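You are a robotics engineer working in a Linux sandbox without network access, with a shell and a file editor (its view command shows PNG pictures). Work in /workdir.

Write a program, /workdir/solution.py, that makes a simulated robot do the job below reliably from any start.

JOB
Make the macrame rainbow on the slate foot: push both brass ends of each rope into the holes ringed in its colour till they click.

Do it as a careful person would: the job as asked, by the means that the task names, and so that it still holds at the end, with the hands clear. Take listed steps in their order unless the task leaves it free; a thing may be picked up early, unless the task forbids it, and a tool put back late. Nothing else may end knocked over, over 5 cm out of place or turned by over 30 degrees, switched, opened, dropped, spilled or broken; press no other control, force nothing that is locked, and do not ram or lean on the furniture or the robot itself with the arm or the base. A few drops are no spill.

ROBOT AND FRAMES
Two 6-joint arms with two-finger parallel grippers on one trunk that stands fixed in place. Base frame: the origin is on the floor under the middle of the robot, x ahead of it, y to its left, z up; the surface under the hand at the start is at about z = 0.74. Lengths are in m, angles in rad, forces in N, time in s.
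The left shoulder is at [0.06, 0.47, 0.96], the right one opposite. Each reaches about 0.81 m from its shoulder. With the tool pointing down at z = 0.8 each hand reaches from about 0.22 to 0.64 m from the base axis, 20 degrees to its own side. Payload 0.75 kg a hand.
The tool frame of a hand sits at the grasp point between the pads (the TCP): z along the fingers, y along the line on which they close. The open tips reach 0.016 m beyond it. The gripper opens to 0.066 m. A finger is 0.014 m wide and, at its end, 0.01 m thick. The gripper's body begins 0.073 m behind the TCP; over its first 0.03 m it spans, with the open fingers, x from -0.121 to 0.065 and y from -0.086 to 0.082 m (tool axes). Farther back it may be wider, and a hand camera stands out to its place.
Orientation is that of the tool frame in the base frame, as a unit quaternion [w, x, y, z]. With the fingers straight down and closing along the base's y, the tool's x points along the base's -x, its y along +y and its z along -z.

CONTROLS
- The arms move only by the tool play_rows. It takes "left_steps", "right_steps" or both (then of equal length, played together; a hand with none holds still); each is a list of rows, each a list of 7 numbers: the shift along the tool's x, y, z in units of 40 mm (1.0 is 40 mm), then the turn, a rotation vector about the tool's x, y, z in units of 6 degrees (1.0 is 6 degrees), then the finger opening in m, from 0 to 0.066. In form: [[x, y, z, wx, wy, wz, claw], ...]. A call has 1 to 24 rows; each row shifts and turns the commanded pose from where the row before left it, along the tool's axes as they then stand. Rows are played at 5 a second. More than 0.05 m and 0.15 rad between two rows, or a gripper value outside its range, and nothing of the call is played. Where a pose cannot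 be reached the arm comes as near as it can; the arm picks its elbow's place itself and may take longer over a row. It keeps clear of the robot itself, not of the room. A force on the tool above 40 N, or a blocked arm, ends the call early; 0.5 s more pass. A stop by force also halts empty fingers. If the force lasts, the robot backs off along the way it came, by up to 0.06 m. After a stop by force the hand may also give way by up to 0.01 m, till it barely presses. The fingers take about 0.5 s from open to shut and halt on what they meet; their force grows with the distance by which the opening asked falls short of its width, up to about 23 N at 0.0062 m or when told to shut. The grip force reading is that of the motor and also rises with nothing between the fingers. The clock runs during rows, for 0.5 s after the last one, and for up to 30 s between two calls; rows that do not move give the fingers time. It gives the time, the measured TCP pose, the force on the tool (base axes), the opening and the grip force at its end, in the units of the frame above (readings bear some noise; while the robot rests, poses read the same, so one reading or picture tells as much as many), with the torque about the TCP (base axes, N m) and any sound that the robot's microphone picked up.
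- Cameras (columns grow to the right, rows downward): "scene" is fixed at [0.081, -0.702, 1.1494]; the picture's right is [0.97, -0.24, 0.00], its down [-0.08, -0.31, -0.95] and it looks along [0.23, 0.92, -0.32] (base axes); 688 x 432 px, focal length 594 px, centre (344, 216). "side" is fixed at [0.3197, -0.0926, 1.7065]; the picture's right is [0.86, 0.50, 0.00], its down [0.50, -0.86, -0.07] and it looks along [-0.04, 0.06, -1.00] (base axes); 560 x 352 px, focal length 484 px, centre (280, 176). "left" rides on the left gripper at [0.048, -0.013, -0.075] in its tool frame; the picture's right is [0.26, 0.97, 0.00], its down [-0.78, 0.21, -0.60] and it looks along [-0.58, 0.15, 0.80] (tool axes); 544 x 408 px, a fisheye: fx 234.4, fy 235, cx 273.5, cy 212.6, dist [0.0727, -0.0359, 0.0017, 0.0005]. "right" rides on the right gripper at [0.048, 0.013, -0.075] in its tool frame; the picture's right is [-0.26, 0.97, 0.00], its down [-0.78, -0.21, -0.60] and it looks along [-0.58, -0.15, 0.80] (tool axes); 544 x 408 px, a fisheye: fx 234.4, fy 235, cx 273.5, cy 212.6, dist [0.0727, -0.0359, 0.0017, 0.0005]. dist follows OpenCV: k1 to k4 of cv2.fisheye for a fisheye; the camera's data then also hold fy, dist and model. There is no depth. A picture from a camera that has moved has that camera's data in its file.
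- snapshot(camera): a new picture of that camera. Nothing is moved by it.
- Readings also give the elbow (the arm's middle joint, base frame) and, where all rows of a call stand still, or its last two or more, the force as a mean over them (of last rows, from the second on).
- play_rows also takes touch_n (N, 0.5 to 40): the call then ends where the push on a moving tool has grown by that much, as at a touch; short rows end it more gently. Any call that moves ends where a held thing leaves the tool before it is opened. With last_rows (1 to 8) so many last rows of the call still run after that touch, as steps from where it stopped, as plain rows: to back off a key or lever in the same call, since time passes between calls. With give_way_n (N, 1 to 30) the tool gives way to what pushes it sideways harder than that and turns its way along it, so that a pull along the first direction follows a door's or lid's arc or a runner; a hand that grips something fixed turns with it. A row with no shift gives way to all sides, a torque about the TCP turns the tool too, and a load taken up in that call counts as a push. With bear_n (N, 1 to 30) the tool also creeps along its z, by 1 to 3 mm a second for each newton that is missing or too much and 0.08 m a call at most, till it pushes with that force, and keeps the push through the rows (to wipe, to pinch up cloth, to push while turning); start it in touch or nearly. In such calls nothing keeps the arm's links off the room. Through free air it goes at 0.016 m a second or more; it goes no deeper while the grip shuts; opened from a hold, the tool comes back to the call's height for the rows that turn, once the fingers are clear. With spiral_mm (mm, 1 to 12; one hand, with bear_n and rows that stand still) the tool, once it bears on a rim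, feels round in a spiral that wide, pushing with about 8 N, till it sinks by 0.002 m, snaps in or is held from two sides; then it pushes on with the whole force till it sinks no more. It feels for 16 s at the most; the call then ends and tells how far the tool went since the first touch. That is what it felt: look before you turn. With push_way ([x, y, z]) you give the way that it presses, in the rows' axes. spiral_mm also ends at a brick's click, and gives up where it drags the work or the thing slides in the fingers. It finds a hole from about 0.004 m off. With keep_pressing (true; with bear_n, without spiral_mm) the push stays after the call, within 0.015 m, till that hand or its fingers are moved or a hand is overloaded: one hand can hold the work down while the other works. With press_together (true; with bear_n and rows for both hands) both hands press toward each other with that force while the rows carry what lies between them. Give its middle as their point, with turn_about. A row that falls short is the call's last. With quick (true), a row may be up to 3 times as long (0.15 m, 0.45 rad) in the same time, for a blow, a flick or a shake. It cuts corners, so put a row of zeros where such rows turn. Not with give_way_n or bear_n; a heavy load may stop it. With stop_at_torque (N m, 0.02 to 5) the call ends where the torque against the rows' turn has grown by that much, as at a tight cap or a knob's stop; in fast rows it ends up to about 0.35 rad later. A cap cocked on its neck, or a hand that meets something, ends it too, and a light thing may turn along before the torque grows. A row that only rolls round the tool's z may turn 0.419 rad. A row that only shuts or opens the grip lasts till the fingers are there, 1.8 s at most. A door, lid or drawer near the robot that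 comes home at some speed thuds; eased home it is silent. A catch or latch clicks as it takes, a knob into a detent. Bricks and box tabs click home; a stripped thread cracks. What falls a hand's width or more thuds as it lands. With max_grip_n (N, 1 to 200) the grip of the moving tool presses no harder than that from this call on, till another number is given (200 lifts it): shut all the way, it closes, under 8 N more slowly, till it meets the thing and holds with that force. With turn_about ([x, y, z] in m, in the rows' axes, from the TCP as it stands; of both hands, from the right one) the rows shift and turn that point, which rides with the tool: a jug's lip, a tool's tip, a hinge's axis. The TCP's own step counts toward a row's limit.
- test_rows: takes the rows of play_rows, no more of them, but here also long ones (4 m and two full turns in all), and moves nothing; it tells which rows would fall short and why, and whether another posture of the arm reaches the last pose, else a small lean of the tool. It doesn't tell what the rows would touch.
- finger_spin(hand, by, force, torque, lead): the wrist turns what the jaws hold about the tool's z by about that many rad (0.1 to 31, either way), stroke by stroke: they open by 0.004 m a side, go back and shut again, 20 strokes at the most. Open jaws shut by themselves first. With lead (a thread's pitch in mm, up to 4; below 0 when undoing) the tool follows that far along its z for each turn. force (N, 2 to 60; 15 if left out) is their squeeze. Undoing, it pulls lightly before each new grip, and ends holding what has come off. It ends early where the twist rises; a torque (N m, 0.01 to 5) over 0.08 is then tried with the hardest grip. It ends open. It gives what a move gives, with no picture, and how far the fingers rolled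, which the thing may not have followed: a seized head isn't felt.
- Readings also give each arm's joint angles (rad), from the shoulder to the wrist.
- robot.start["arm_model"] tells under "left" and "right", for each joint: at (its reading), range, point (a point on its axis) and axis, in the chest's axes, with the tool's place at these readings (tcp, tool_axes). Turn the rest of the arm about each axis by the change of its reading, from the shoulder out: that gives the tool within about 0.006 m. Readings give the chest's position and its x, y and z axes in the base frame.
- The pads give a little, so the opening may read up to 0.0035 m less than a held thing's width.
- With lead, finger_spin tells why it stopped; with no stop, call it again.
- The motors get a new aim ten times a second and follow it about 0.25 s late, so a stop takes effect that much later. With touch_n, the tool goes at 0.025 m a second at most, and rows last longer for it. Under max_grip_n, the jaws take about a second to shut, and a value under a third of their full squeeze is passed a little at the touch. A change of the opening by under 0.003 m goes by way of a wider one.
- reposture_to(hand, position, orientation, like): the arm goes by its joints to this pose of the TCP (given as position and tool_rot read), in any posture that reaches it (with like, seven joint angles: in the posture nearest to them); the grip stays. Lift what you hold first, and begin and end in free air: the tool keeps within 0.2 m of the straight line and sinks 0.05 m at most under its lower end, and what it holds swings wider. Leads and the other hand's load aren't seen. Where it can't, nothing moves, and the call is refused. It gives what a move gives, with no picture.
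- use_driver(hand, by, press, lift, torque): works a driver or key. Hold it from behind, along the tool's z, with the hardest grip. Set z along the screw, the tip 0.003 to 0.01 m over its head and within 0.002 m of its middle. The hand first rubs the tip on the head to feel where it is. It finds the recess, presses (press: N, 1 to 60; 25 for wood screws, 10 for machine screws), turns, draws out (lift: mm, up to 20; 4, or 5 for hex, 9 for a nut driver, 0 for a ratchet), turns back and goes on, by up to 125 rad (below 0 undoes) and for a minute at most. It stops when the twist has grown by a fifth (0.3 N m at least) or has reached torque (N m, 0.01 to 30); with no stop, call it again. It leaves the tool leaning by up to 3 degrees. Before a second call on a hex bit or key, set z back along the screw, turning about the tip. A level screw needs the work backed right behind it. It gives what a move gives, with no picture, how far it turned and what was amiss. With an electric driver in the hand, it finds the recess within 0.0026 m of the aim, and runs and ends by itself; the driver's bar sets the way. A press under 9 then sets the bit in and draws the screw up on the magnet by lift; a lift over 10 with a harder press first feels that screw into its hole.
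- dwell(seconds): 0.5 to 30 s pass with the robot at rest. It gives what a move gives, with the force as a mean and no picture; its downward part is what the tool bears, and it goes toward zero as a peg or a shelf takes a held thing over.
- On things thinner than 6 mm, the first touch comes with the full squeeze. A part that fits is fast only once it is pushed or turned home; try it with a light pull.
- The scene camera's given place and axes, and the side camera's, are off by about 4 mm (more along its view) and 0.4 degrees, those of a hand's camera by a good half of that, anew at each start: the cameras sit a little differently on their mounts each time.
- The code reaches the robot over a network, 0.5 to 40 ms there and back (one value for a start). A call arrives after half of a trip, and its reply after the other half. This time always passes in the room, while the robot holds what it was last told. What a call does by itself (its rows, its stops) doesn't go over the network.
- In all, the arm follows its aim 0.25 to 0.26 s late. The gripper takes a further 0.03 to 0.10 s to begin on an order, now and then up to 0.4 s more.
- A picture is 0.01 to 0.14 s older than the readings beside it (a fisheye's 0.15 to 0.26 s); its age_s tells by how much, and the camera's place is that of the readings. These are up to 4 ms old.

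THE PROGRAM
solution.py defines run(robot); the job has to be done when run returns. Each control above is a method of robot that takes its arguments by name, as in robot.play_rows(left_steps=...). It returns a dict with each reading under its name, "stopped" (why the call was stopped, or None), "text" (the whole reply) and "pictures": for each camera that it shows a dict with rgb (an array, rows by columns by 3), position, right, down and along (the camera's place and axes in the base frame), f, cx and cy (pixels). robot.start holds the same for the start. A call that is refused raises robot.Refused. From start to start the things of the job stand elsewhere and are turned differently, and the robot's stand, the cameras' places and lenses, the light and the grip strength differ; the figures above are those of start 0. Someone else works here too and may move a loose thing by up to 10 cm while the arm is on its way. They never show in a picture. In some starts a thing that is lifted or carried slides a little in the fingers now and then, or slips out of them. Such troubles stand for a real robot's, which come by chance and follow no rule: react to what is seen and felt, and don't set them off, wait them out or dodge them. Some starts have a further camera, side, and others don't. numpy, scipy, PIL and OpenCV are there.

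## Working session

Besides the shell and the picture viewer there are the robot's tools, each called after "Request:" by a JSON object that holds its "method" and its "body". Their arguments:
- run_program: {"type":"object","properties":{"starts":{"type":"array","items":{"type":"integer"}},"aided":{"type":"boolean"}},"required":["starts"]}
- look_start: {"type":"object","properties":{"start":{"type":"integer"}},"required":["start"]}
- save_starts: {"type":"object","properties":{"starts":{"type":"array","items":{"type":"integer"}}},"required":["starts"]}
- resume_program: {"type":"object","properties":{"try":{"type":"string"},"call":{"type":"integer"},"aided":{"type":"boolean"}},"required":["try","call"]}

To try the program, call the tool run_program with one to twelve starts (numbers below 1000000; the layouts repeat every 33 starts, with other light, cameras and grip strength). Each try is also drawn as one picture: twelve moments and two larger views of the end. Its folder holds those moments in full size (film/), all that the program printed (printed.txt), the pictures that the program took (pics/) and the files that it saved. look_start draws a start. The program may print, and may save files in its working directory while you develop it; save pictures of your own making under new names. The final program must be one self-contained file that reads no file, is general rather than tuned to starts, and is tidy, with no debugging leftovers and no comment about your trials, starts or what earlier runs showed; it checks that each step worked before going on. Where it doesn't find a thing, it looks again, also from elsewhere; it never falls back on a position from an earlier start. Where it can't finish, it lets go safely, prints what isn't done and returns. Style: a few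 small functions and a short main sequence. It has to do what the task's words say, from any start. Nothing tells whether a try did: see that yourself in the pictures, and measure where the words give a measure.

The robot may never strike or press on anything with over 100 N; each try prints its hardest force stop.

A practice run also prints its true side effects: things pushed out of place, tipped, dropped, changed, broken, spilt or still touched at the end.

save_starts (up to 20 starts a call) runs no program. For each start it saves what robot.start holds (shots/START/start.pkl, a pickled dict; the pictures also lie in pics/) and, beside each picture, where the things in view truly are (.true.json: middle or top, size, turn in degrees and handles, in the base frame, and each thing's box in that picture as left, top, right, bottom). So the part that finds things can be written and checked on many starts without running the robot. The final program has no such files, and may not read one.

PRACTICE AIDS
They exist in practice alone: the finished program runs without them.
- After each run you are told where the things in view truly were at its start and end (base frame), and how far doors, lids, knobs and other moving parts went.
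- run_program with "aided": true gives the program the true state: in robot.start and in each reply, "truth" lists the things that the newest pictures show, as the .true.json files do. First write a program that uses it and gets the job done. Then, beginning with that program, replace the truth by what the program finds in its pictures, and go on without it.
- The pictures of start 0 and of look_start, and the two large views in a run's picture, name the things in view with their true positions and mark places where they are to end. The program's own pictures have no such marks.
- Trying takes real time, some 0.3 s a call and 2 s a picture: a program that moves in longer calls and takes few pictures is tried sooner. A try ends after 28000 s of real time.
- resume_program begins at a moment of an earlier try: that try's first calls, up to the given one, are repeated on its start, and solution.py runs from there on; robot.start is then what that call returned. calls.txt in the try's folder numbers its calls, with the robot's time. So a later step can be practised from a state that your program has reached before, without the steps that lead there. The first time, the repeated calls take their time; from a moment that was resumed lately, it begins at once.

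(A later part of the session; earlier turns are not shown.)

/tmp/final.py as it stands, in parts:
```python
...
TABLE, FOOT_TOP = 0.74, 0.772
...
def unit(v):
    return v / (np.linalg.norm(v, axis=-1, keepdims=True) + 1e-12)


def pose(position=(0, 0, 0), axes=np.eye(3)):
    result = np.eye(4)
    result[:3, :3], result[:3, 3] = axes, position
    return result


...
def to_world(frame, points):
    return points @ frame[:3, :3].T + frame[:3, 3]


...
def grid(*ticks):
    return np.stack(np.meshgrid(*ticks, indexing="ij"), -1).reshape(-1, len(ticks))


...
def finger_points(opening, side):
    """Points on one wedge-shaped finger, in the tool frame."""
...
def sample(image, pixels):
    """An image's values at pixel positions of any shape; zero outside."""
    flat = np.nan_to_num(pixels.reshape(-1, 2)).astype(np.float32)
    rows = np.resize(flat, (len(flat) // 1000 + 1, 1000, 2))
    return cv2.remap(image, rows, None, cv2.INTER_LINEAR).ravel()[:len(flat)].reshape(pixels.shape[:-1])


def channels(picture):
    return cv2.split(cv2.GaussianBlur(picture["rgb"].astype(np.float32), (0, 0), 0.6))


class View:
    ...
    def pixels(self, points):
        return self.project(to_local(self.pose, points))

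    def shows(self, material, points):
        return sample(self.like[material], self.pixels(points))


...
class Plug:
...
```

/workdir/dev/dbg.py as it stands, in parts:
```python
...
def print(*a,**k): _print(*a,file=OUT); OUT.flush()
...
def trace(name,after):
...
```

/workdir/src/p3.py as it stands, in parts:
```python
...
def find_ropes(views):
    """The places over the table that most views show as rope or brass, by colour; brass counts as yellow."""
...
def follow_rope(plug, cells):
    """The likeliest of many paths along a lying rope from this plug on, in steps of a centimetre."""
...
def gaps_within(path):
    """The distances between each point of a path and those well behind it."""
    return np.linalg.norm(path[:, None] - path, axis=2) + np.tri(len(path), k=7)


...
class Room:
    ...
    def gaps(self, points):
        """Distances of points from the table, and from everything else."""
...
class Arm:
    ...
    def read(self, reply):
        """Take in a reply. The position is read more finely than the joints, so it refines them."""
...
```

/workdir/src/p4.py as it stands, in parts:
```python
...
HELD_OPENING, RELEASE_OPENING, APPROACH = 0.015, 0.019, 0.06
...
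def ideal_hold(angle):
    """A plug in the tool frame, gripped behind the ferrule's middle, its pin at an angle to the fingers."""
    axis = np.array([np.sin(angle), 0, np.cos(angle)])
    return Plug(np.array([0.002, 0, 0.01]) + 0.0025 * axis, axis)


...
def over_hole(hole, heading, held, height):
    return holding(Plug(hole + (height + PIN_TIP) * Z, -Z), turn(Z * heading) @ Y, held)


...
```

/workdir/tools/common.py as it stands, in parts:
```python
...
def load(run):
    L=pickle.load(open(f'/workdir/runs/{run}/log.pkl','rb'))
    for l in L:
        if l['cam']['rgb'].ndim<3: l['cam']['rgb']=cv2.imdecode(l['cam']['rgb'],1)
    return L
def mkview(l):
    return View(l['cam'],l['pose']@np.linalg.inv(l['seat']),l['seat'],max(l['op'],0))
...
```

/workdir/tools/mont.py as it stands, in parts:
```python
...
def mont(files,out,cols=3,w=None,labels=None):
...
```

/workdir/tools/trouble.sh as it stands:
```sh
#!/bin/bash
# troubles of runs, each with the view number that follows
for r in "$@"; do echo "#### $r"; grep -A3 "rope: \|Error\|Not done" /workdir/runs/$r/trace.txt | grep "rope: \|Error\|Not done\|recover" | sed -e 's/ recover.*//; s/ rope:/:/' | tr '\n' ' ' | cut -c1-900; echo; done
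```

Request:
{"method": "run_program", "body": {"starts": [26,257,290,323,356,389,422,455,488,101,266,299], "aided": true}}

```text
start 26: the program ran to its end; ended at 393 s after 325 calls; force stops 0; side effects: none; picture: runs/057_start26/film.png
truly, at the start (base frame, m): blue rope middle [0.348, -0.103, 0.747]; blue rope brass end middle [0.344, -0.04, 0.748], turned -16.0 degrees; blue rope brass end middle [0.383, -0.05, 0.748], turned 166.0 degrees; yellow rope middle [0.291, -0.245, 0.747]; yellow rope brass end middle [0.277, -0.163, 0.753], turned 85.0 degrees; yellow rope brass end middle [0.315, -0.163, 0.748], turned -180.0 degrees; red rope middle [0.258, -0.072, 0.747]; red rope brass end middle [0.188, 0.01, 0.748], turned 34.0 degrees; red rope brass end middle [0.223, 0.029, 0.748], turned -151.0 degrees; rainbow picture card middle [0.407, 0.169, 0.803], turned -111.0 degrees; slate rainbow foot middle [0.493, -0.093, 0.756], turned -91.0 degrees; white cord middle [0.616, -0.238, 0.741]; maroon cord middle [0.616, 0.048, 0.741]
truly, at the end (base frame, m): blue rope middle [0.388, -0.112, 0.747]; blue rope brass end middle [0.343, -0.065, 0.748], turned 25.0 degrees; blue rope brass end middle [0.388, -0.047, 0.748], turned -160.0 degrees; yellow rope middle [0.326, -0.328, 0.747]; yellow rope brass end middle [0.319, -0.221, 0.748], turned 171.0 degrees; yellow rope brass end middle [0.434, -0.321, 0.748], turned -72.0 degrees; red rope middle [0.497, -0.091, 0.876]; red rope brass end middle [0.49, -0.185, 0.778], turned -1.0 degrees; red rope brass end middle [0.494, -0.001, 0.778], turned -5.0 degrees; slate rainbow foot middle [0.492, -0.093, 0.756], turned -91.0 degrees; rainbow picture card middle [0.407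, 0.169, 0.803], turned -111.0 degrees; maroon cord middle [0.616, 0.048, 0.741]; white cord middle [0.616, -0.238, 0.741]
SEATED {'red': {1, -1}, 'yellow': set(), 'blue': set()}

start 257: the program ran to its end; ended at 286 s after 237 calls; force stops 0; side effects: none; picture: runs/057_start257/film.png
truly, at the start (base frame, m): blue rope middle [0.348, -0.103, 0.747]; blue rope brass end middle [0.344, -0.04, 0.748], turned -16.0 degrees; blue rope brass end middle [0.383, -0.05, 0.748], turned 166.0 degrees; yellow rope middle [0.291, -0.245, 0.747]; yellow rope brass end middle [0.277, -0.163, 0.753], turned 85.0 degrees; yellow rope brass end middle [0.315, -0.163, 0.748], turned -180.0 degrees; red rope middle [0.258, -0.072, 0.747]; red rope brass end middle [0.188, 0.01, 0.748], turned 34.0 degrees; red rope brass end middle [0.223, 0.03, 0.748], turned -151.0 degrees; rainbow picture card middle [0.407, 0.17, 0.803], turned -111.0 degrees; slate rainbow foot middle [0.493, -0.093, 0.756], turned -91.0 degrees; white cord middle [0.616, -0.238, 0.741]; maroon cord middle [0.616, 0.048, 0.741]
truly, at the end (base frame, m): blue rope middle [0.377, -0.112, 0.747]; blue rope brass end middle [0.341, -0.058, 0.748], turned 15.0 degrees; blue rope brass end middle [0.386, -0.047, 0.748], turned -169.0 degrees; yellow rope middle [0.402, -0.412, 0.747]; yellow rope brass end middle [0.387, -0.307, 0.748], turned 174.0 degrees; yellow rope brass end middle [0.505, -0.389, 0.748], turned -61.0 degrees; red rope middle [0.498, -0.093, 0.876]; red rope brass end middle [0.49, -0.185, 0.778], turned 31.0 degrees; red rope brass end middle [0.493, -0.002, 0.778], turned 22.0 degrees; slate rainbow foot middle [0.492, -0.093, 0.756], turned -91.0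 degrees; rainbow picture card middle [0.407, 0.17, 0.803], turned -111.0 degrees; maroon cord middle [0.616, 0.048, 0.741]; white cord middle [0.616, -0.238, 0.741]
SEATED {'red': {1, -1}, 'yellow': set(), 'blue': set()}

start 290: the program ran to its end; ended at 244 s after 204 calls; force stops 0; side effects: none; picture: runs/057_start290/film.png
truly, at the start (base frame, m): blue rope middle [0.348, -0.103, 0.747]; blue rope brass end middle [0.344, -0.04, 0.748], turned -16.0 degrees; blue rope brass end middle [0.383, -0.05, 0.748], turned 166.0 degrees; yellow rope middle [0.291, -0.245, 0.747]; yellow rope brass end middle [0.277, -0.163, 0.753], turned 85.0 degrees; yellow rope brass end middle [0.315, -0.163, 0.748], turned -180.0 degrees; red rope middle [0.258, -0.072, 0.747]; red rope brass end middle [0.188, 0.01, 0.748], turned 34.0 degrees; red rope brass end middle [0.223, 0.029, 0.748], turned -151.0 degrees; rainbow picture card middle [0.407, 0.169, 0.803], turned -111.0 degrees; slate rainbow foot middle [0.493, -0.093, 0.756], turned -91.0 degrees; maroon cord middle [0.616, 0.048, 0.741]
truly, at the end (base frame, m): blue rope middle [0.39, -0.114, 0.747]; blue rope brass end middle [0.341, -0.071, 0.748], turned 30.0 degrees; blue rope brass end middle [0.385, -0.049, 0.748], turned -156.0 degrees; yellow rope middle [0.393, -0.372, 0.747]; yellow rope brass end middle [0.372, -0.268, 0.748], turned 177.0 degrees; yellow rope brass end middle [0.497, -0.35, 0.748], turned -63.0 degrees; red rope middle [0.496, -0.091, 0.877]; red rope brass end middle [0.49, -0.184, 0.778], turned 0.0 degrees; red rope brass end middle [0.494, -0.001, 0.778], turned -7.0 degrees; slate rainbow foot middle [0.492, -0.093, 0.756], turned -91.0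 degrees; rainbow picture card middle [0.407, 0.169, 0.803], turned -111.0 degrees; maroon cord middle [0.616, 0.048, 0.741]; white cord middle [0.616, -0.238, 0.741]
SEATED {'red': {1, -1}, 'yellow': set(), 'blue': set()}

start 323: the program ran to its end; ended at 361 s after 302 calls; force stops 0; side effects: none; picture: runs/057_start323/film.png
truly, at the start (base frame, m): blue rope middle [0.348, -0.103, 0.747]; blue rope brass end middle [0.344, -0.04, 0.748], turned -16.0 degrees; blue rope brass end middle [0.383, -0.05, 0.748], turned 166.0 degrees; yellow rope middle [0.291, -0.245, 0.747]; yellow rope brass end middle [0.277, -0.163, 0.753], turned 85.0 degrees; yellow rope brass end middle [0.315, -0.163, 0.748], turned -180.0 degrees; red rope middle [0.258, -0.072, 0.747]; red rope brass end middle [0.188, 0.01, 0.748], turned 34.0 degrees; red rope brass end middle [0.223, 0.029, 0.748], turned -151.0 degrees; rainbow picture card middle [0.407, 0.169, 0.803], turned -111.0 degrees; slate rainbow foot middle [0.493, -0.093, 0.756], turned -91.0 degrees; white cord middle [0.616, -0.238, 0.741]; maroon cord middle [0.616, 0.048, 0.741]
truly, at the end (base frame, m): blue rope middle [0.354, -0.152, 0.747]; blue rope brass end middle [0.302, -0.108, 0.748], turned -150.0 degrees; blue rope brass end middle [0.366, -0.084, 0.748], turned -171.0 degrees; yellow rope middle [0.394, -0.369, 0.747]; yellow rope brass end middle [0.375, -0.263, 0.748], turned 176.0 degrees; yellow rope brass end middle [0.499, -0.349, 0.748], turned -64.0 degrees; red rope middle [0.49, -0.091, 0.877]; red rope brass end middle [0.49, -0.185, 0.778], turned 0.0 degrees; red rope brass end middle [0.493, -0.002, 0.778], turned 22.0 degrees; slate rainbow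 foot middle [0.492, -0.093, 0.756], turned -91.0 degrees; rainbow picture card middle [0.407, 0.169, 0.803], turned -111.0 degrees; maroon cord middle [0.616, 0.048, 0.741]; white cord middle [0.616, -0.238, 0.741]
SEATED {'red': {1, -1}, 'yellow': set(), 'blue': set()}

start 356: the program ran to its end; ended at 259 s after 219 calls; force stops 0; side effects: none; picture: runs/057_start356/film.png
truly, at the start (base frame, m): blue rope middle [0.348, -0.103, 0.747]; blue rope brass end middle [0.344, -0.04, 0.748], turned -16.0 degrees; blue rope brass end middle [0.383, -0.05, 0.748], turned 166.0 degrees; yellow rope middle [0.291, -0.245, 0.747]; yellow rope brass end middle [0.277, -0.163, 0.753], turned 85.0 degrees; yellow rope brass end middle [0.315, -0.163, 0.748], turned -180.0 degrees; red rope middle [0.258, -0.072, 0.747]; red rope brass end middle [0.188, 0.01, 0.748], turned 34.0 degrees; red rope brass end middle [0.223, 0.029, 0.748], turned -151.0 degrees; rainbow picture card middle [0.407, 0.169, 0.803], turned -111.0 degrees; slate rainbow foot middle [0.493, -0.093, 0.756], turned -91.0 degrees; maroon cord middle [0.616, 0.048, 0.741]; white cord middle [0.616, -0.238, 0.741]
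truly, at the end (base frame, m): blue rope middle [0.388, -0.113, 0.747]; blue rope brass end middle [0.343, -0.067, 0.748], turned 25.0 degrees; blue rope brass end middle [0.386, -0.048, 0.748], turned -159.0 degrees; yellow rope middle [0.396, -0.375, 0.747]; yellow rope brass end middle [0.373, -0.272, 0.748], turned 177.0 degrees; yellow rope brass end middle [0.499, -0.347, 0.748], turned -60.0 degrees; red rope middle [0.499, -0.091, 0.877]; red rope brass end middle [0.49, -0.185, 0.779], turned 1.0 degrees; red rope brass end middle [0.494, -0.001, 0.779], turned -26.0 degrees; slate rainbow foot middle [0.492, -0.093, 0.756], turned -91.0 degrees; rainbow picture card middle [0.407, 0.169, 0.803], turned -111.0 degrees; maroon cord middle [0.616, 0.048, 0.741]; white cord middle [0.616, -0.238, 0.741]
SEATED {'red': {1, -1}, 'yellow': set(), 'blue': set()}

start 389: the program ran to its end; ended at 218 s after 186 calls; force stops 0; side effects: none; picture: runs/057_start389/film.png
truly, at the start (base frame, m): blue rope middle [0.348, -0.103, 0.747]; blue rope brass end middle [0.344, -0.04, 0.748], turned -16.0 degrees; blue rope brass end middle [0.383, -0.05, 0.748], turned 166.0 degrees; yellow rope middle [0.291, -0.245, 0.747]; yellow rope brass end middle [0.277, -0.163, 0.753], turned 85.0 degrees; yellow rope brass end middle [0.315, -0.163, 0.748], turned -180.0 degrees; red rope middle [0.258, -0.072, 0.747]; red rope brass end middle [0.188, 0.01, 0.748], turned 34.0 degrees; red rope brass end middle [0.223, 0.03, 0.748], turned -151.0 degrees; rainbow picture card middle [0.407, 0.17, 0.803], turned -111.0 degrees; slate rainbow foot middle [0.493, -0.093, 0.756], turned -91.0 degrees; white cord middle [0.616, -0.238, 0.741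]; maroon cord middle [0.616, 0.048, 0.741]
truly, at the end (base frame, m): blue rope middle [0.377, -0.112, 0.747]; blue rope brass end middle [0.341, -0.058, 0.748], turned 8.0 degrees; blue rope brass end middle [0.386, -0.047, 0.748], turned -170.0 degrees; yellow rope middle [0.4, -0.408, 0.747]; yellow rope brass end middle [0.384, -0.301, 0.748], turned 174.0 degrees; yellow rope brass end middle [0.505, -0.39, 0.748], turned -64.0 degrees; red rope middle [0.497, -0.092, 0.877]; red rope brass end middle [0.49, -0.185, 0.78], turned 26.0 degrees; red rope brass end middle [0.494, -0.001, 0.778], turned 20.0 degrees; slate rainbow foot middle [0.492, -0.093, 0.756], turned -91.0 degrees; rainbow picture card middle [0.407, 0.17, 0.803], turned -111.0 degrees; maroon cord middle [0.616, 0.048, 0.741]; white cord middle [0.616, -0.238, 0.741]
SEATED {'red': {1, -1}, 'yellow': set(), 'blue': set()}

start 422: the program ran to its end; ended at 230 s after 191 calls; force stops 0; side effects: none; picture: runs/057_start422/film.png
truly, at the start (base frame, m): blue rope middle [0.348, -0.103, 0.747]; blue rope brass end middle [0.344, -0.04, 0.748], turned -16.0 degrees; blue rope brass end middle [0.383, -0.05, 0.748], turned 166.0 degrees; yellow rope middle [0.291, -0.245, 0.747]; yellow rope brass end middle [0.277, -0.163, 0.753], turned 85.0 degrees; yellow rope brass end middle [0.315, -0.163, 0.748], turned -180.0 degrees; red rope middle [0.258, -0.072, 0.747]; red rope brass end middle [0.188, 0.01, 0.748], turned 34.0 degrees; red rope brass end middle [0.223, 0.029, 0.748], turned -151.0 degrees; slate rainbow foot middle [0.493, -0.093, 0.756], turned -91.0 degrees; rainbow picture card middle [0.407, 0.169, 0.803], turned -111.0 degrees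; white cord middle [0.616, -0.238, 0.741]
truly, at the end (base frame, m): blue rope middle [0.39, -0.113, 0.747]; blue rope brass end middle [0.341, -0.069, 0.748], turned 29.0 degrees; blue rope brass end middle [0.385, -0.048, 0.748], turned -156.0 degrees; yellow rope middle [0.369, -0.358, 0.747]; yellow rope brass end middle [0.367, -0.246, 0.748], turned 167.0 degrees; yellow rope brass end middle [0.481, -0.376, 0.748], turned -85.0 degrees; red rope middle [0.499, -0.092, 0.876]; red rope brass end middle [0.489, -0.185, 0.778], turned 0.0 degrees; red rope brass end middle [0.493, -0.002, 0.778], turned -33.0 degrees; slate rainbow foot middle [0.491, -0.093, 0.756], turned -91.0 degrees; rainbow picture card middle [0.407, 0.169, 0.803], turned -111.0 degrees; maroon cord middle [0.616, 0.048, 0.741]; white cord middle [0.616, -0.238, 0.741]
SEATED {'red': {1, -1}, 'yellow': set(), 'blue': set()}

start 455: the program ran to its end; ended at 472 s after 393 calls; force stops 0; side effects: none; picture: runs/057_start455/film.png
truly, at the start (base frame, m): blue rope middle [0.348, -0.103, 0.747]; blue rope brass end middle [0.344, -0.04, 0.748], turned -16.0 degrees; blue rope brass end middle [0.383, -0.05, 0.748], turned 166.0 degrees; yellow rope middle [0.291, -0.245, 0.747]; yellow rope brass end middle [0.277, -0.163, 0.753], turned 85.0 degrees; yellow rope brass end middle [0.315, -0.163, 0.748], turned -180.0 degrees; red rope middle [0.258, -0.072, 0.747]; red rope brass end middle [0.188, 0.01, 0.748], turned 34.0 degrees; red rope brass end middle [0.223, 0.029, 0.748], turned -151.0 degrees; rainbow picture card middle [0.407, 0.169, 0.803], turned -111.0 degrees; slate rainbow foot middle [0.493, -0.093, 0.756], turned -91.0 degrees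; white cord middle [0.616, -0.238, 0.741]; maroon cord middle [0.616, 0.048, 0.741]
truly, at the end (base frame, m): blue rope middle [0.368, -0.172, 0.747]; blue rope brass end middle [0.32, -0.126, 0.748], turned 27.0 degrees; blue rope brass end middle [0.371, -0.105, 0.748], turned -163.0 degrees; yellow rope middle [0.42, -0.411, 0.747]; yellow rope brass end middle [0.4, -0.306, 0.748], turned 176.0 degrees; yellow rope brass end middle [0.524, -0.388, 0.748], turned -63.0 degrees; red rope middle [0.49, -0.091, 0.877]; red rope brass end middle [0.489, -0.185, 0.778], turned 2.0 degrees; red rope brass end middle [0.493, -0.002, 0.778], turned 17.0 degrees; slate rainbow foot middle [0.491, -0.093, 0.756], turned -91.0 degrees; rainbow picture card middle [0.407, 0.169, 0.803], turned -111.0 degrees; maroon cord middle [0.616, 0.048, 0.741]; white cord middle [0.616, -0.238, 0.741]
SEATED {'red': {1, -1}, 'yellow': set(), 'blue': set()}

start 488: the program ran to its end; ended at 281 s after 239 calls; force stops 0; side effects: none; picture: runs/057_start488/film.png
truly, at the start (base frame, m): blue rope middle [0.348, -0.103, 0.747]; blue rope brass end middle [0.344, -0.04, 0.748], turned -16.0 degrees; blue rope brass end middle [0.383, -0.05, 0.748], turned 166.0 degrees; yellow rope middle [0.291, -0.245, 0.747]; yellow rope brass end middle [0.277, -0.163, 0.753], turned 85.0 degrees; yellow rope brass end middle [0.315, -0.163, 0.748], turned -180.0 degrees; red rope middle [0.258, -0.072, 0.747]; red rope brass end middle [0.188, 0.01, 0.748], turned 34.0 degrees; red rope brass end middle [0.223, 0.03, 0.748], turned -151.0 degrees; rainbow picture card middle [0.407, 0.17, 0.803], turned -111.0 degrees; slate rainbow foot middle [0.493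, -0.093, 0.756], turned -91.0 degrees; maroon cord middle [0.616, 0.048, 0.741]; white cord middle [0.616, -0.238, 0.741]
truly, at the end (base frame, m): blue rope middle [0.383, -0.112, 0.747]; blue rope brass end middle [0.341, -0.063, 0.748], turned 21.0 degrees; blue rope brass end middle [0.385, -0.048, 0.748], turned -162.0 degrees; yellow rope middle [0.389, -0.382, 0.747]; yellow rope brass end middle [0.374, -0.272, 0.748], turned 174.0 degrees; yellow rope brass end middle [0.501, -0.382, 0.748], turned -75.0 degrees; red rope middle [0.486, -0.091, 0.876]; red rope brass end middle [0.489, -0.185, 0.779], turned -1.0 degrees; red rope brass end middle [0.494, -0.001, 0.778], turned 48.0 degrees; slate rainbow foot middle [0.492, -0.093, 0.756], turned -92.0 degrees; rainbow picture card middle [0.407, 0.17, 0.803], turned -111.0 degrees; maroon cord middle [0.616, 0.048, 0.741]; white cord middle [0.616, -0.238, 0.741]
SEATED {'red': {1, -1}, 'yellow': set(), 'blue': set()}

start 101: the program ran to its end; ended at 204 s after 188 calls; force stops 0; side effects: none; picture: runs/057_start101/film.png
truly, at the start (base frame, m): blue rope middle [0.397, -0.155, 0.747]; blue rope brass end middle [0.382, -0.094, 0.748], turned -115.0 degrees; blue rope brass end middle [0.421, -0.096, 0.748], turned 177.0 degrees; yellow rope middle [0.346, -0.049, 0.747]; yellow rope brass end middle [0.338, 0.036, 0.748], turned -24.0 degrees; yellow rope brass end middle [0.377, 0.03, 0.748], turned 175.0 degrees; red rope middle [0.267, -0.077, 0.747]; red rope brass end middle [0.262, 0.028, 0.748], turned -3.0 degrees; red rope brass end middle [0.301, 0.025, 0.748], turned 174.0 degrees; rainbow picture card middle [0.425, 0.189, 0.803], turned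 -95.0 degrees; slate rainbow foot middle [0.512, -0.08, 0.756], turned -96.0 degrees
truly, at the end (base frame, m): blue rope middle [0.397, -0.155, 0.747]; blue rope brass end middle [0.382, -0.094, 0.748], turned -5.0 degrees; blue rope brass end middle [0.421, -0.096, 0.748], turned 177.0 degrees; yellow rope middle [0.346, -0.048, 0.747]; yellow rope brass end middle [0.338, 0.036, 0.748], turned -8.0 degrees; yellow rope brass end middle [0.377, 0.03, 0.748], turned 173.0 degrees; red rope middle [0.517, -0.084, 0.877]; red rope brass end middle [0.5, -0.172, 0.779], turned 24.0 degrees; red rope brass end middle [0.519, 0.01, 0.778], turned 13.0 degrees; slate rainbow foot middle [0.51, -0.081, 0.756], turned -96.0 degrees; rainbow picture card middle [0.425, 0.189, 0.803], turned -95.0 degrees; maroon cord middle [0.616, 0.048, 0.741]; white cord middle [0.616, -0.238, 0.741]
SEATED {'red': {1, -1}, 'yellow': set(), 'blue': set()}

start 266: the program ran to its end; ended at 175 s after 164 calls; force stops 0; side effects: none; picture: runs/057_start266/film.png
truly, at the start (base frame, m): blue rope middle [0.397, -0.155, 0.747]; blue rope brass end middle [0.382, -0.094, 0.748], turned -115.0 degrees; blue rope brass end middle [0.421, -0.096, 0.748], turned 177.0 degrees; yellow rope middle [0.346, -0.049, 0.747]; yellow rope brass end middle [0.338, 0.036, 0.748], turned -24.0 degrees; yellow rope brass end middle [0.377, 0.03, 0.748], turned 175.0 degrees; red rope middle [0.267, -0.077, 0.747]; red rope brass end middle [0.262, 0.028, 0.748], turned -3.0 degrees; red rope brass end middle [0.301, 0.025, 0.748], turned 174.0 degrees; slate rainbow foot middle [0.512, -0.08, 0.756], turned -96.0 degrees; rainbow picture card middle [0.425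, 0.189, 0.803], turned -95.0 degrees; white cord middle [0.616, -0.238, 0.741]; maroon cord middle [0.616, 0.048, 0.741]
truly, at the end (base frame, m): blue rope middle [0.397, -0.155, 0.747]; blue rope brass end middle [0.382, -0.094, 0.748], turned -4.0 degrees; blue rope brass end middle [0.42, -0.096, 0.748], turned 179.0 degrees; yellow rope middle [0.346, -0.048, 0.747]; yellow rope brass end middle [0.339, 0.036, 0.748], turned -9.0 degrees; yellow rope brass end middle [0.377, 0.03, 0.748], turned 173.0 degrees; red rope middle [0.518, -0.083, 0.876]; red rope brass end middle [0.501, -0.171, 0.778], turned 25.0 degrees; red rope brass end middle [0.52, 0.011, 0.778], turned 10.0 degrees; slate rainbow foot middle [0.511, -0.08, 0.756], turned -96.0 degrees; rainbow picture card middle [0.425, 0.189, 0.803], turned -95.0 degrees; maroon cord middle [0.616, 0.048, 0.741]; white cord middle [0.616, -0.238, 0.741]
SEATED {'red': {1, -1}, 'yellow': set(), 'blue': set()}

start 299: the program ran to its end; ended at 201 s after 183 calls; force stops 0; side effects: none; picture: runs/057_start299/film.png
truly, at the start (base frame, m): blue rope middle [0.397, -0.155, 0.747]; blue rope brass end middle [0.382, -0.094, 0.748], turned -115.0 degrees; blue rope brass end middle [0.421, -0.096, 0.748], turned 177.0 degrees; yellow rope middle [0.346, -0.049, 0.747]; yellow rope brass end middle [0.338, 0.036, 0.748], turned -24.0 degrees; yellow rope brass end middle [0.377, 0.03, 0.748], turned 175.0 degrees; red rope middle [0.267, -0.077, 0.747]; red rope brass end middle [0.262, 0.028, 0.748], turned -3.0 degrees; red rope brass end middle [0.301, 0.025, 0.748], turned 174.0 degrees; rainbow picture card middle [0.425, 0.189, 0.803], turned -95.0 degrees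; slate rainbow foot middle [0.512, -0.08, 0.756], turned -96.0 degrees; maroon cord middle [0.616, 0.048, 0.741]
truly, at the end (base frame, m): blue rope middle [0.397, -0.155, 0.747]; blue rope brass end middle [0.382, -0.094, 0.748], turned -5.0 degrees; blue rope brass end middle [0.422, -0.096, 0.748], turned 176.0 degrees; yellow rope middle [0.347, -0.048, 0.747]; yellow rope brass end middle [0.339, 0.038, 0.748], turned -8.0 degrees; yellow rope brass end middle [0.377, 0.03, 0.748], turned 173.0 degrees; red rope middle [0.517, -0.084, 0.877]; red rope brass end middle [0.5, -0.172, 0.778], turned 26.0 degrees; red rope brass end middle [0.519, 0.01, 0.779], turned 10.0 degrees; slate rainbow foot middle [0.51, -0.081, 0.756], turned -96.0 degrees; rainbow picture card middle [0.425, 0.189, 0.803], turned -95.0 degrees; maroon cord middle [0.616, 0.048, 0.741]; white cord middle [0.616, -0.238, 0.741]
SEATED {'red': {1, -1}, 'yellow': set(), 'blue': set()}
```

```bash
cd /workdir; for r in runs/057_*; do echo "$r: $(grep 'PRESS\|rope:\|carry_.* heading' $r/trace.txt | awk '/PRESS/{ if($2=="start") printf "[%s ", $4; else if ($NF=="SNAP") printf "%s %s %s SNAP] ", $2,$4,$5; else if ($2=="back") printf "FAIL] "; next} /heading/{for(i=1;i<NF;i++) if($i=="heading") printf "h%s ", $(i+1); next} {printf "<%s> ", substr($0,11,30)}')"; done; grep "PRESS\|rope:" runs/057_start389/trace.txt | cut -c1-170; tools/trouble.sh 057_start26 057_start455
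```

```text
runs/057_start101: h20 [t1 p15 z778 t2 SNAP] h0 [t1 p15 z779 t2 SNAP] 
runs/057_start257: h24 [t3 p18 z778 t2 SNAP] h0 [t1 p15 z778 t1 SNAP] 
runs/057_start26: <the arm fell short: stopped in> h-0 [t0 p15 z778 t1 SNAP] <the fingers closed on nothing,> h24 [t1 p18 z778 t1 SNAP] 
runs/057_start266: h20 [t0 p15 z778 t1 SNAP] h0 [t1 p15 z778 t2 SNAP] 
runs/057_start290: h-0 [t2 p18 z778 t3 SNAP] h24 [t1 p18 z778 t2 SNAP] 
runs/057_start299: h20 [t0 p15 z779 t1 SNAP] h0 [t2 p18 z778 t4 SNAP] 
runs/057_start323: h0 [t2 p18 z778 t2 SNAP] <the fingers closed on nothing,> h28 [t2 p18 z778 t4 SNAP] 
runs/057_start356: h-0 [t2 p21 z779 t6 SNAP] h20 [t1 p15 z779 t1 SNAP] 
runs/057_start389: h24 [t1 p18 z778 t3 SNAP] h0 [t1 p15 z780 t2 SNAP] 
runs/057_start422: h0 [t0 p15 z778 t1 SNAP] h24 [t1 p15 z778 t2 SNAP] 
runs/057_start455: <something is in the fingers' w> <the plug is hidden, or not whe> h0 [t0 p15 z778 t2 SNAP] h20 <the plug has slid too far betw> h24 [t2 p18 z778 t2 SNAP] 
runs/057_start488: h-0 [t0 p15 z779 t2 SNAP] h20 [t2 p15 z778 t0 SNAP] 
   PRESS start z788 t1 foot([0.493, -0.093], -91.0, 0) d-0.0/0.0/-0.0 r-0.0/-0.0 F[2, 0, 4] T[0.17, -0.13, 0.04]
   PRESS p4 l0.20 z785 t2 foot([0.493, -0.093], -91.0, 0) d-0.5/0.1/2.8 r-0.1/-0.5 F[0, -2, 6] T[0.04, -0.13, 0.08]
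   PRESS p8 l0.12 z783 t3 foot([0.493, -0.093], -91.0, 0) d-0.4/0.0/4.5 r-0.5/-0.4 F[-3, -6, 12] T[-0.05, 0.04, 0.03]
   PRESS p12 l0.14 z783 t3 foot([0.493, -0.093], -91.0, 0) d-0.3/0.2/5.1 r-0.9/-0.1 F[-4, -4, 12] T[-0.12, 0.07, 0.01]
   PRESS p15 l0.15 z782 t3 foot([0.493, -0.093], -91.0, 0) d-0.1/0.2/5.7 r-1.4/-0.0 F[-2, -6, 13] T[-0.05, -0.2, -0.03]
   PRESS p18 l0.19 z778 t3 foot([0.493, -0.093], -91.0, 0) d-0.3/0.2/10.0 r-1.8/0.0 F[-2, -4, 16] T[-0.03, 0.09, 0.03] SNAP
   PRESS start z786 t1 foot([0.493, -0.093], -91.0, 0) d-0.0/0.0/-0.0 r0.0/-0.0 F[4, 1, 5] T[-0.11, -0.25, -0.05]
   PRESS p4 l0.20 z785 t2 foot([0.493, -0.093], -91.0, 0) d-0.0/-0.1/1.4 r0.0/0.1 F[5, 0, 8] T[-0.02, -0.12, 0.0]
   PRESS p8 l0.20 z783 t2 foot([0.493, -0.093], -91.0, 0) d0.1/-0.2/2.9 r-0.5/0.3 F[1, -1, 10] T[-0.04, -0.06, 0.02]
   PRESS p12 l0.22 z783 t2 foot([0.493, -0.093], -91.0, 0) d-0.2/-0.3/3.7 r-0.9/0.5 F[2, -2, 13] T[-0.07, -0.03, 0.02]
   PRESS p15 l0.17 z780 t2 foot([0.493, -0.093], -91.0, 0) d-0.2/0.0/6.6 r-0.9/0.4 F[4, -3, 11] T[-0.06, -0.41, 0.01] SNAP
#### 057_start26
red: the arm fell short: stopped in row 8 (right hand): the held thing left the tool; the commanded pose is now the measured one [89 117s v19] red: the fingers closed on nothing, or on the wrong thing [195 238s v37] 

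#### 057_start455
red: something is in the fingers' way [55 60s v12] red: the plug is hidden, or not where it was seen [81 87s v19] red: the plug has slid too far between the fingers 
```

```bash
cd /workdir; sed -n '/^def finger_points/,/^def /p' src/p?.py; cat > /tmp/d.py <<'EOF'
exec(open('/workdir/tools/common.py').read())
def margin(held):
    tool=over_hole(np.zeros(3),0,held,-0.014); p=to_world(tool,np.vstack([finger_points(HELD_OPENING,s) for s in (-1,1)]))
    p=p[p[:,0]>-0.0375]; return p[:,2].min()*1000, p[p[:,2].argmin()]*1000
for a in (46,50,54,58,62,70): print(a,margin(ideal_hold(np.radians(a))))
print(margin(Plug(np.array([2.9,0,13.6])/1000,np.array([np.sin(np.radians(59.5)),0,np.cos(np.radians(59.5))]))))
EOF
python /tmp/d.py; grep -A22 "^\[272" runs/054_start257/trace.txt | cut -c1-140 | head -12;  grep -A12 "^\[391" runs/054_start257/trace.txt | cut -c1-140
```

```text
def finger_points(opening, side):
    """Points on one wedge-shaped finger, in the tool frame."""
    back, across, out = grid(np.r_[0:0.03:0.005, 0.03:0.091:0.012], [0, 0.5, 1], [0, 1]).T
    top = np.interp(back, [0, 0.055, 0.066], [0.008, 0.018, 0.029])
    bottom = np.interp(back, [0, 0.07], [-0.002, -0.029])
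    thickness = np.where(out, np.interp(back, [0, 0.017, 0.06], [0.002, 0.01, 0.028]), 0.1 * back)
    return np.c_[bottom + across * (top - bottom), side * (opening / 2 + thickness), FINGER_TIP - back]


# ---------------------------------------------------------------- pictures

def above(values, level, softness):
46 (np.float64(6.668681789984611), array([ 0.508, -7.5  ,  6.669]))
50 (np.float64(6.725613878323624), array([ 1.123, -7.5  ,  6.726]))
54 (np.float64(6.825293893849241), array([ 1.732, -7.5  ,  6.825]))
58 (np.float64(6.967236205545611), array([ 2.333, -7.5  ,  6.967]))
62 (np.float64(7.150749284738148), array([ 2.922, -7.5  ,  7.151]))
70 (np.float64(7.638713343667702), array([ 4.056, -7.5  ,  7.639]))
(np.float64(7.133830029162179), array([-0.09 , -7.5  ,  7.134]))
[272 344s v49] recover opening 0.066 (0.0s)
[283 355s v52]      settle miss [-0.2 -0.3 -1. ] [-0.1  0.5  0.1] F [-5. -7.  3.]
[284 357s v52]      glide miss [ 0.  -1.2 -1.3] [ 0.2 -0.2 -0.2] F [-4. -5.  4.]
   [287] bear F [-4.2, -3.8, 7.7] z 0.7949
   [288] bear F [-2.3, -2.7, 7.5] z 0.7947
   [289] bear F [-0.9, -1.1, 11.5] z 0.7936
   [290] bear F [0.7, -0.6, 14.1] z 0.7932
   [291] bear F [1.3, 0.6, 17.2] z 0.7928
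   [292] bear F [1.9, -2.1, 19.3] z 0.7926
   [293] bear F [2.7, 0.4, 24.2] z 0.7921
[293 368s v52] press False depth 13.7 (19.0s)
[295 371s v52]      glide miss [-0.7 -0.5 -4.8] [ 0.1  0.8 -0. ] F [ 6.  7. -8.]
[391 493s v61] recover opening 0.066 (0.0s)
[402 504s v64]      settle miss [ 0.8 -0.6 -1. ] [ 0.1 -0.1 -0.7] F [ 3.  7. -4.]
[403 506s v64]      glide miss [-0.3 -2.5  0.8] [0.1 0.3 0.4] F [-4. -7.  4.]
   [406] bear F [-5.2, -4.4, 8.4] z 0.7972
   [407] bear F [-3.9, -5.0, 8.8] z 0.7970
   [408] bear F [0.0, -0.3, 12.1] z 0.7966
   [409] bear F [0.2, -0.6, 15.3] z 0.7962
   [410] bear F [4.8, 2.4, 14.4] z 0.7957
   [411] bear F [7.8, 3.8, 15.3] z 0.7924
   [411 516.1 play_rows] {'heard': 'snap'}
[411 516s v64] press True depth 13.2 (14.5s)
[413 519s v64]      glide miss [-1.8 -0.7 -6.8] [ 0.   0.3 -0.3] F [ 7.  8. -8.]
[416 523s v64]      glide miss [ 0.9 -0.4 -1.3] [ 0.1 -0.3 -0.3] F [ 4.  7. -6.]
```

```bash
cd /workdir; ls tools; grep -l "crosses_on_top" tools/*.py; grep -c "crosses_on_top" runs/0*/trace.txt | grep -v ":0" | tr '\n' ' '
```

```text
brief.sh
cache_first.py
cal1.py
cal2.py
cal3.py
cam.py
card.py
cells.py
common.py
ed.py
fake.py
fing.py
fing2.py
fric.py
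herr.py
lay.py
mont.py
moves.py
multi.py
show.py
t1.py
t10.py
t11.py
t12.py
t13.py
t14.py
t15.py
t16.py
t17.py
t18.py
t19.py
t2.py
t20.py
t21.py
t22.py
t23.py
t24.py
t25.py
t3.py
t30.py
t31.py
t32.py
t33.py
t34.py
t35.py
t36.py
t37.py
t38.py
t39.py
t4.py
t40.py
t41.py
t42.py
t43.py
t44.py
t45.py
t46.py
t47.py
t48.py
t49.py
t5.py
t50.py
t6.py
t7.py
t8.py
t9.py
trouble.sh
tools/t42.py
runs/033_start10/trace.txt:2 runs/033_start34/trace.txt:1 runs/033_start36/trace.txt:2 runs/033_start43/trace.txt:4 runs/033_start49/trace.txt:1 runs/034_start13/trace.txt:1 runs/034_start34/trace.txt:5 runs/034_start46/trace.txt:1 runs/034_start76/trace.txt:2 runs/035_start69/trace.txt:1 runs/036_start102/trace.txt:2 runs/036_start109/trace.txt:2 runs/054_start234/trace.txt:2 runs/054_start256/trace.txt:1 runs/054_start259/trace.txt:1 
```

```bash
cd /workdir; cat tools/t42.py; ls runs | sed 's/_start.*//' | uniq -c | tail -32 | tr '\n' ' '; nproc; free -g | head -2
```

```text
exec(open('/workdir/tools/t22.py').read().split("if __name__")[0])
import re
s=open('/workdir/src_bak_032/p3.py').read(); exec(s[s.index('def curl('):s.index('class Room')])
def one(run):
    global DBG
    try: L=load(run)
    except Exception: return []
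    o=[]
    for line in open(f'/workdir/runs/{run}/trace.txt'):
        m=re.search(r'v(\d+)\] loose_ends (\w+) (.*)',line)
        if m: last=m
        if 'plan_grasp' not in line: continue
        k,colour=int(last[1]),last[2]; l=L[k]
        if l['seated'][colour] or colour=='blue': continue
        P=[(np.array(a.split(),float)/1000,np.array(b.split(),float)) for a,b in re.findall(r'@\[(.*?)\]\[(.*?)\]',last[3])]
        if not P: continue
        views=[mkview(L[i]) for i in l['survey']]; cells=find_ropes(views)[colour]; V=views[-1]
        for c,ax in P:
            p=Plug(c,ax,colour); DBG=None; top=crosses_on_top(views,p,cells); path=follow_rope(p,cells); left=bends_left(p,cells); share=np.mean(gaps_within(path).min(1) < 0.008)
            if DBG is None and left==(curl(p,cells)>0): continue
            xs,ys=np.arange(0.14,-0.14,-0.001)+c[0]-0.08*ax[0],np.arange(0.14,-0.14,-0.001)+c[1]-0.08*ax[1]
            G=grid(xs,ys,[TABLE+0.007]).reshape(len(xs),len(ys),3)
            im=cv2.remap(V.picture['rgb'][...,::-1].copy(),V.pixels(G).astype(np.float32),None,1)
            f=lambda x,y:(int((ys[0]-y)/0.001),int((xs[0]-x)/0.001))
            cv2.circle(im,f(*path[0]),4,(0,255,0),-1)
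            if DBG: cv2.circle(im,f(*DBG[2]),14,(255,0,0),1)
            o.append((DBG is not None,im,'%s:%d %s %.2f '%(run.replace('start',''),k,'L' if left else 'R',share)+('%s %.2f'%('TOP' if top else 'und',DBG[0][0]/DBG[0][1]) if DBG else '')))
    return o
if __name__=='__main__':
  R=sum(Pool(2).map(one,sys.argv[1:],1),[]); pickle.dump(R,open('/tmp/t42.pkl','wb')); print(len(R),[r[2] for r in R])
  A=[r for r in R if r[0]]; mont([r[1] for r in A],'/workdir/view/a.png',8,250,[r[2] for r in A])
  A=[r for r in R if not r[0]]; mont([r[1] for r in A],'/workdir/view/b.png',6,280,[r[2] for r in A])
      1 026       4 027      12 028      12 029      12 030      12 031      12 032      12 033      12 034      12 035      12 036      11 037       1 038       1 039       1 040       1 041       1 042       1 043       1 044       1 045       1 046       1 047       1 048       1 049       1 050       1 051       1 052       1 053      12 054       1 055       1 056      12 057 2
               total        used        free      shared  buff/cache   available
Mem:               3           0           3           0           0           3
```

```bash
cd /workdir; cat > tools/cross1.py <<'EOF'
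exec(open('/workdir/tools/common.py').read())
import re
from multiprocessing import Pool
def one(run):
    try: L=load(run)
    except Exception: return []
    o=[]; seen=set()
    for line in open(f'/workdir/runs/{run}/trace.txt'):
        m=re.search(r'v(\d+)\] loose_ends (\w+) (.*)',line)
        if m: last=m
        if 'plan_grasp' not in line: continue
        k,colour=int(last[1]),last[2]; l=L[k]
        if l['seated'][colour] or colour=='blue' or k in seen: continue
        seen.add(k)
        P=[(np.array(a.split(),float)/1000,np.array(b.split(),float)) for a,b in re.findall(r'@\[(.*?)\]\[(.*?)\]',last[3])]
        if not P: continue
        views=[mkview(L[i]) for i in l['survey']]; cells=find_ropes(views)[colour]
        for c,ax in P:
            p=Plug(c,ax,colour); path=follow_rope(p,cells); gaps=gaps_within(path)
            legs = list(np.unravel_index(gaps.argmin(), gaps.shape)); ways = np.c_[unit(np.gradient(path, axis=0)[legs]), [0, 0]]
            if gaps.min()>0.007 or abs(np.cross(*ways)[2])<0.3: continue
            ent=[]
            for i in l['survey']:
                e={a:L[i][a] for a in ('pose','seat','op')}; e['cam']=dict(L[i]['cam']); e['cam']['rgb']=cv2.imencode('.png',e['cam']['rgb'])[1]; ent.append(e)
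            o.append(dict(run=run,k=k,plug=(c,ax,colour),cells=cells,path=path,legs=legs,ways=ways,views=ent))
    return o
if __name__=='__main__':
    R=sum(Pool(2).map(one,sys.argv[1:],1),[]); pickle.dump(R,open('/tmp/cross.pkl','wb')); print(len(R))
EOF
time timeout 570 python tools/cross1.py $(cd runs; ls -d 033_* 034_* 035_* 036_* 054_*)
```

```text
86
real	1m42.424s
user	3m17.644s
sys	0m2.539s
```

```bash
cd /workdir; cat > tools/cross2.py <<'EOF'
exec(open('/workdir/tools/common.py').read())
R=pickle.load(open('/tmp/cross.pkl','rb'))
ims=[];labs=[]
for n,r in enumerate(R):
    for e in r['views']: e['cam']['rgb']=cv2.imdecode(e['cam']['rgb'],1)
    views=[mkview(e) for e in r['views']]; path,legs,ways=r['path'],r['legs'],r['ways']; colour=r['plug'][2]
    patch = np.r_[path[legs].mean(0), TABLE + 0.02] + grid(*[np.linspace(-0.007, 0.007, 8)] * 2, [0])
    rs=[];ds=[]
    for view in views:
        brightness = channels(view.picture)[0]
        ahead, behind = (sample(brightness, view.pixels(patch + step * ways[:, None])) for step in (0.002, -0.002))
        rs.append(abs(ahead - behind) @ view.shows(colour, patch)); ds.append(np.linalg.norm(view.pose[:3,3]-patch[0]))
    rs=np.array(rs); ds=np.array(ds); r['rs']=rs; r['ds']=ds
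    a=rs.sum(0); b=(rs/ds[:,None]**4).sum(0)
    V=views[int(np.argmin(ds+0.3*np.array([np.linalg.norm(v.pose[:2,3]-patch[0,:2]) for v in views])))]
    c=patch.mean(0); u=ways[0]; w=np.cross(Z,u); t=np.arange(-0.05,0.05,0.0006)
    G=c-0.004*Z+t[None,:,None]*u-t[:,None,None]*w
    im=cv2.remap(V.picture['rgb'][...,::-1].copy(),V.pixels(G).astype(np.float32),None,1)
    ims.append(im); labs.append('%d %.2f %.2f s%.1f'%(n,a[0]/a[1],b[0]/b[1],abs(np.cross(*ways)[2])))
    print(n,r['run'][:3]+'_'+r['run'][9:],r['k'],end=' | ')
mont(ims[:44],'/workdir/view/a.png',9,165,labs[:44]); mont(ims[44:],'/workdir/view/b.png',9,165,labs[44:])
EOF
python tools/cross2.py
```

```text
0 033_10 39 | 1 033_10 39 | 2 033_10 52 | 3 033_10 66 | 4 033_10 66 | 5 033_34 11 | 6 033_34 26 | 7 033_34 34 | 8 033_36 9 | 9 033_36 9 | 10 033_36 15 | 11 033_36 15 | 12 033_43 38 | 13 033_43 38 | 14 033_43 51 | 15 033_43 51 | 16 033_43 61 | 17 033_43 61 | 18 033_43 71 | 19 033_43 79 | 20 033_43 95 | 21 033_43 95 | 22 033_43 101 | 23 033_46 11 | 24 033_46 11 | 25 033_49 18 | 26 033_49 18 | 27 033_49 26 | 28 033_49 84 | 29 033_51 11 | 30 034_13 11 | 31 034_34 11 | 32 034_34 11 | 33 034_34 17 | 34 034_34 23 | 35 034_34 29 | 36 034_34 41 | 37 034_34 47 | 38 034_34 53 | 39 034_34 65 | 40 034_34 71 | 41 034_34 89 | 42 034_34 101 | 43 034_34 107 | 44 034_34 113 | 45 034_34 131 | 46 034_34 143 | 47 034_34 155 | 48 034_34 161 | 49 034_34 167 | 50 034_34 173 | 51 034_34 179 | 52 034_34 185 | 53 034_34 191 | 54 034_34 203 | 55 034_34 209 | 56 034_49 11 | 57 034_67 11 | 58 034_67 18 | 59 034_76 41 | 60 034_76 41 | 61 034_76 55 | 62 034_76 55 | 63 035_34 11 | 64 035_69 9 | 65 035_69 9 | 66 035_72 21 | 67 036_102 10 | 68 036_102 10 | 69 036_102 16 | 70 036_109 39 | 71 036_109 39 | 72 036_109 52 | 73 036_109 52 | 74 036_82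 12 | 75 036_82 12 | 76 036_84 10 | 77 036_84 10 | 78 054_234 10 | 79 054_234 10 | 80 054_234 16 | 81 054_241 40 | 82 054_241 40 | 83 054_256 10 | 84 054_259 22 | 85 054_259 38 | 
```

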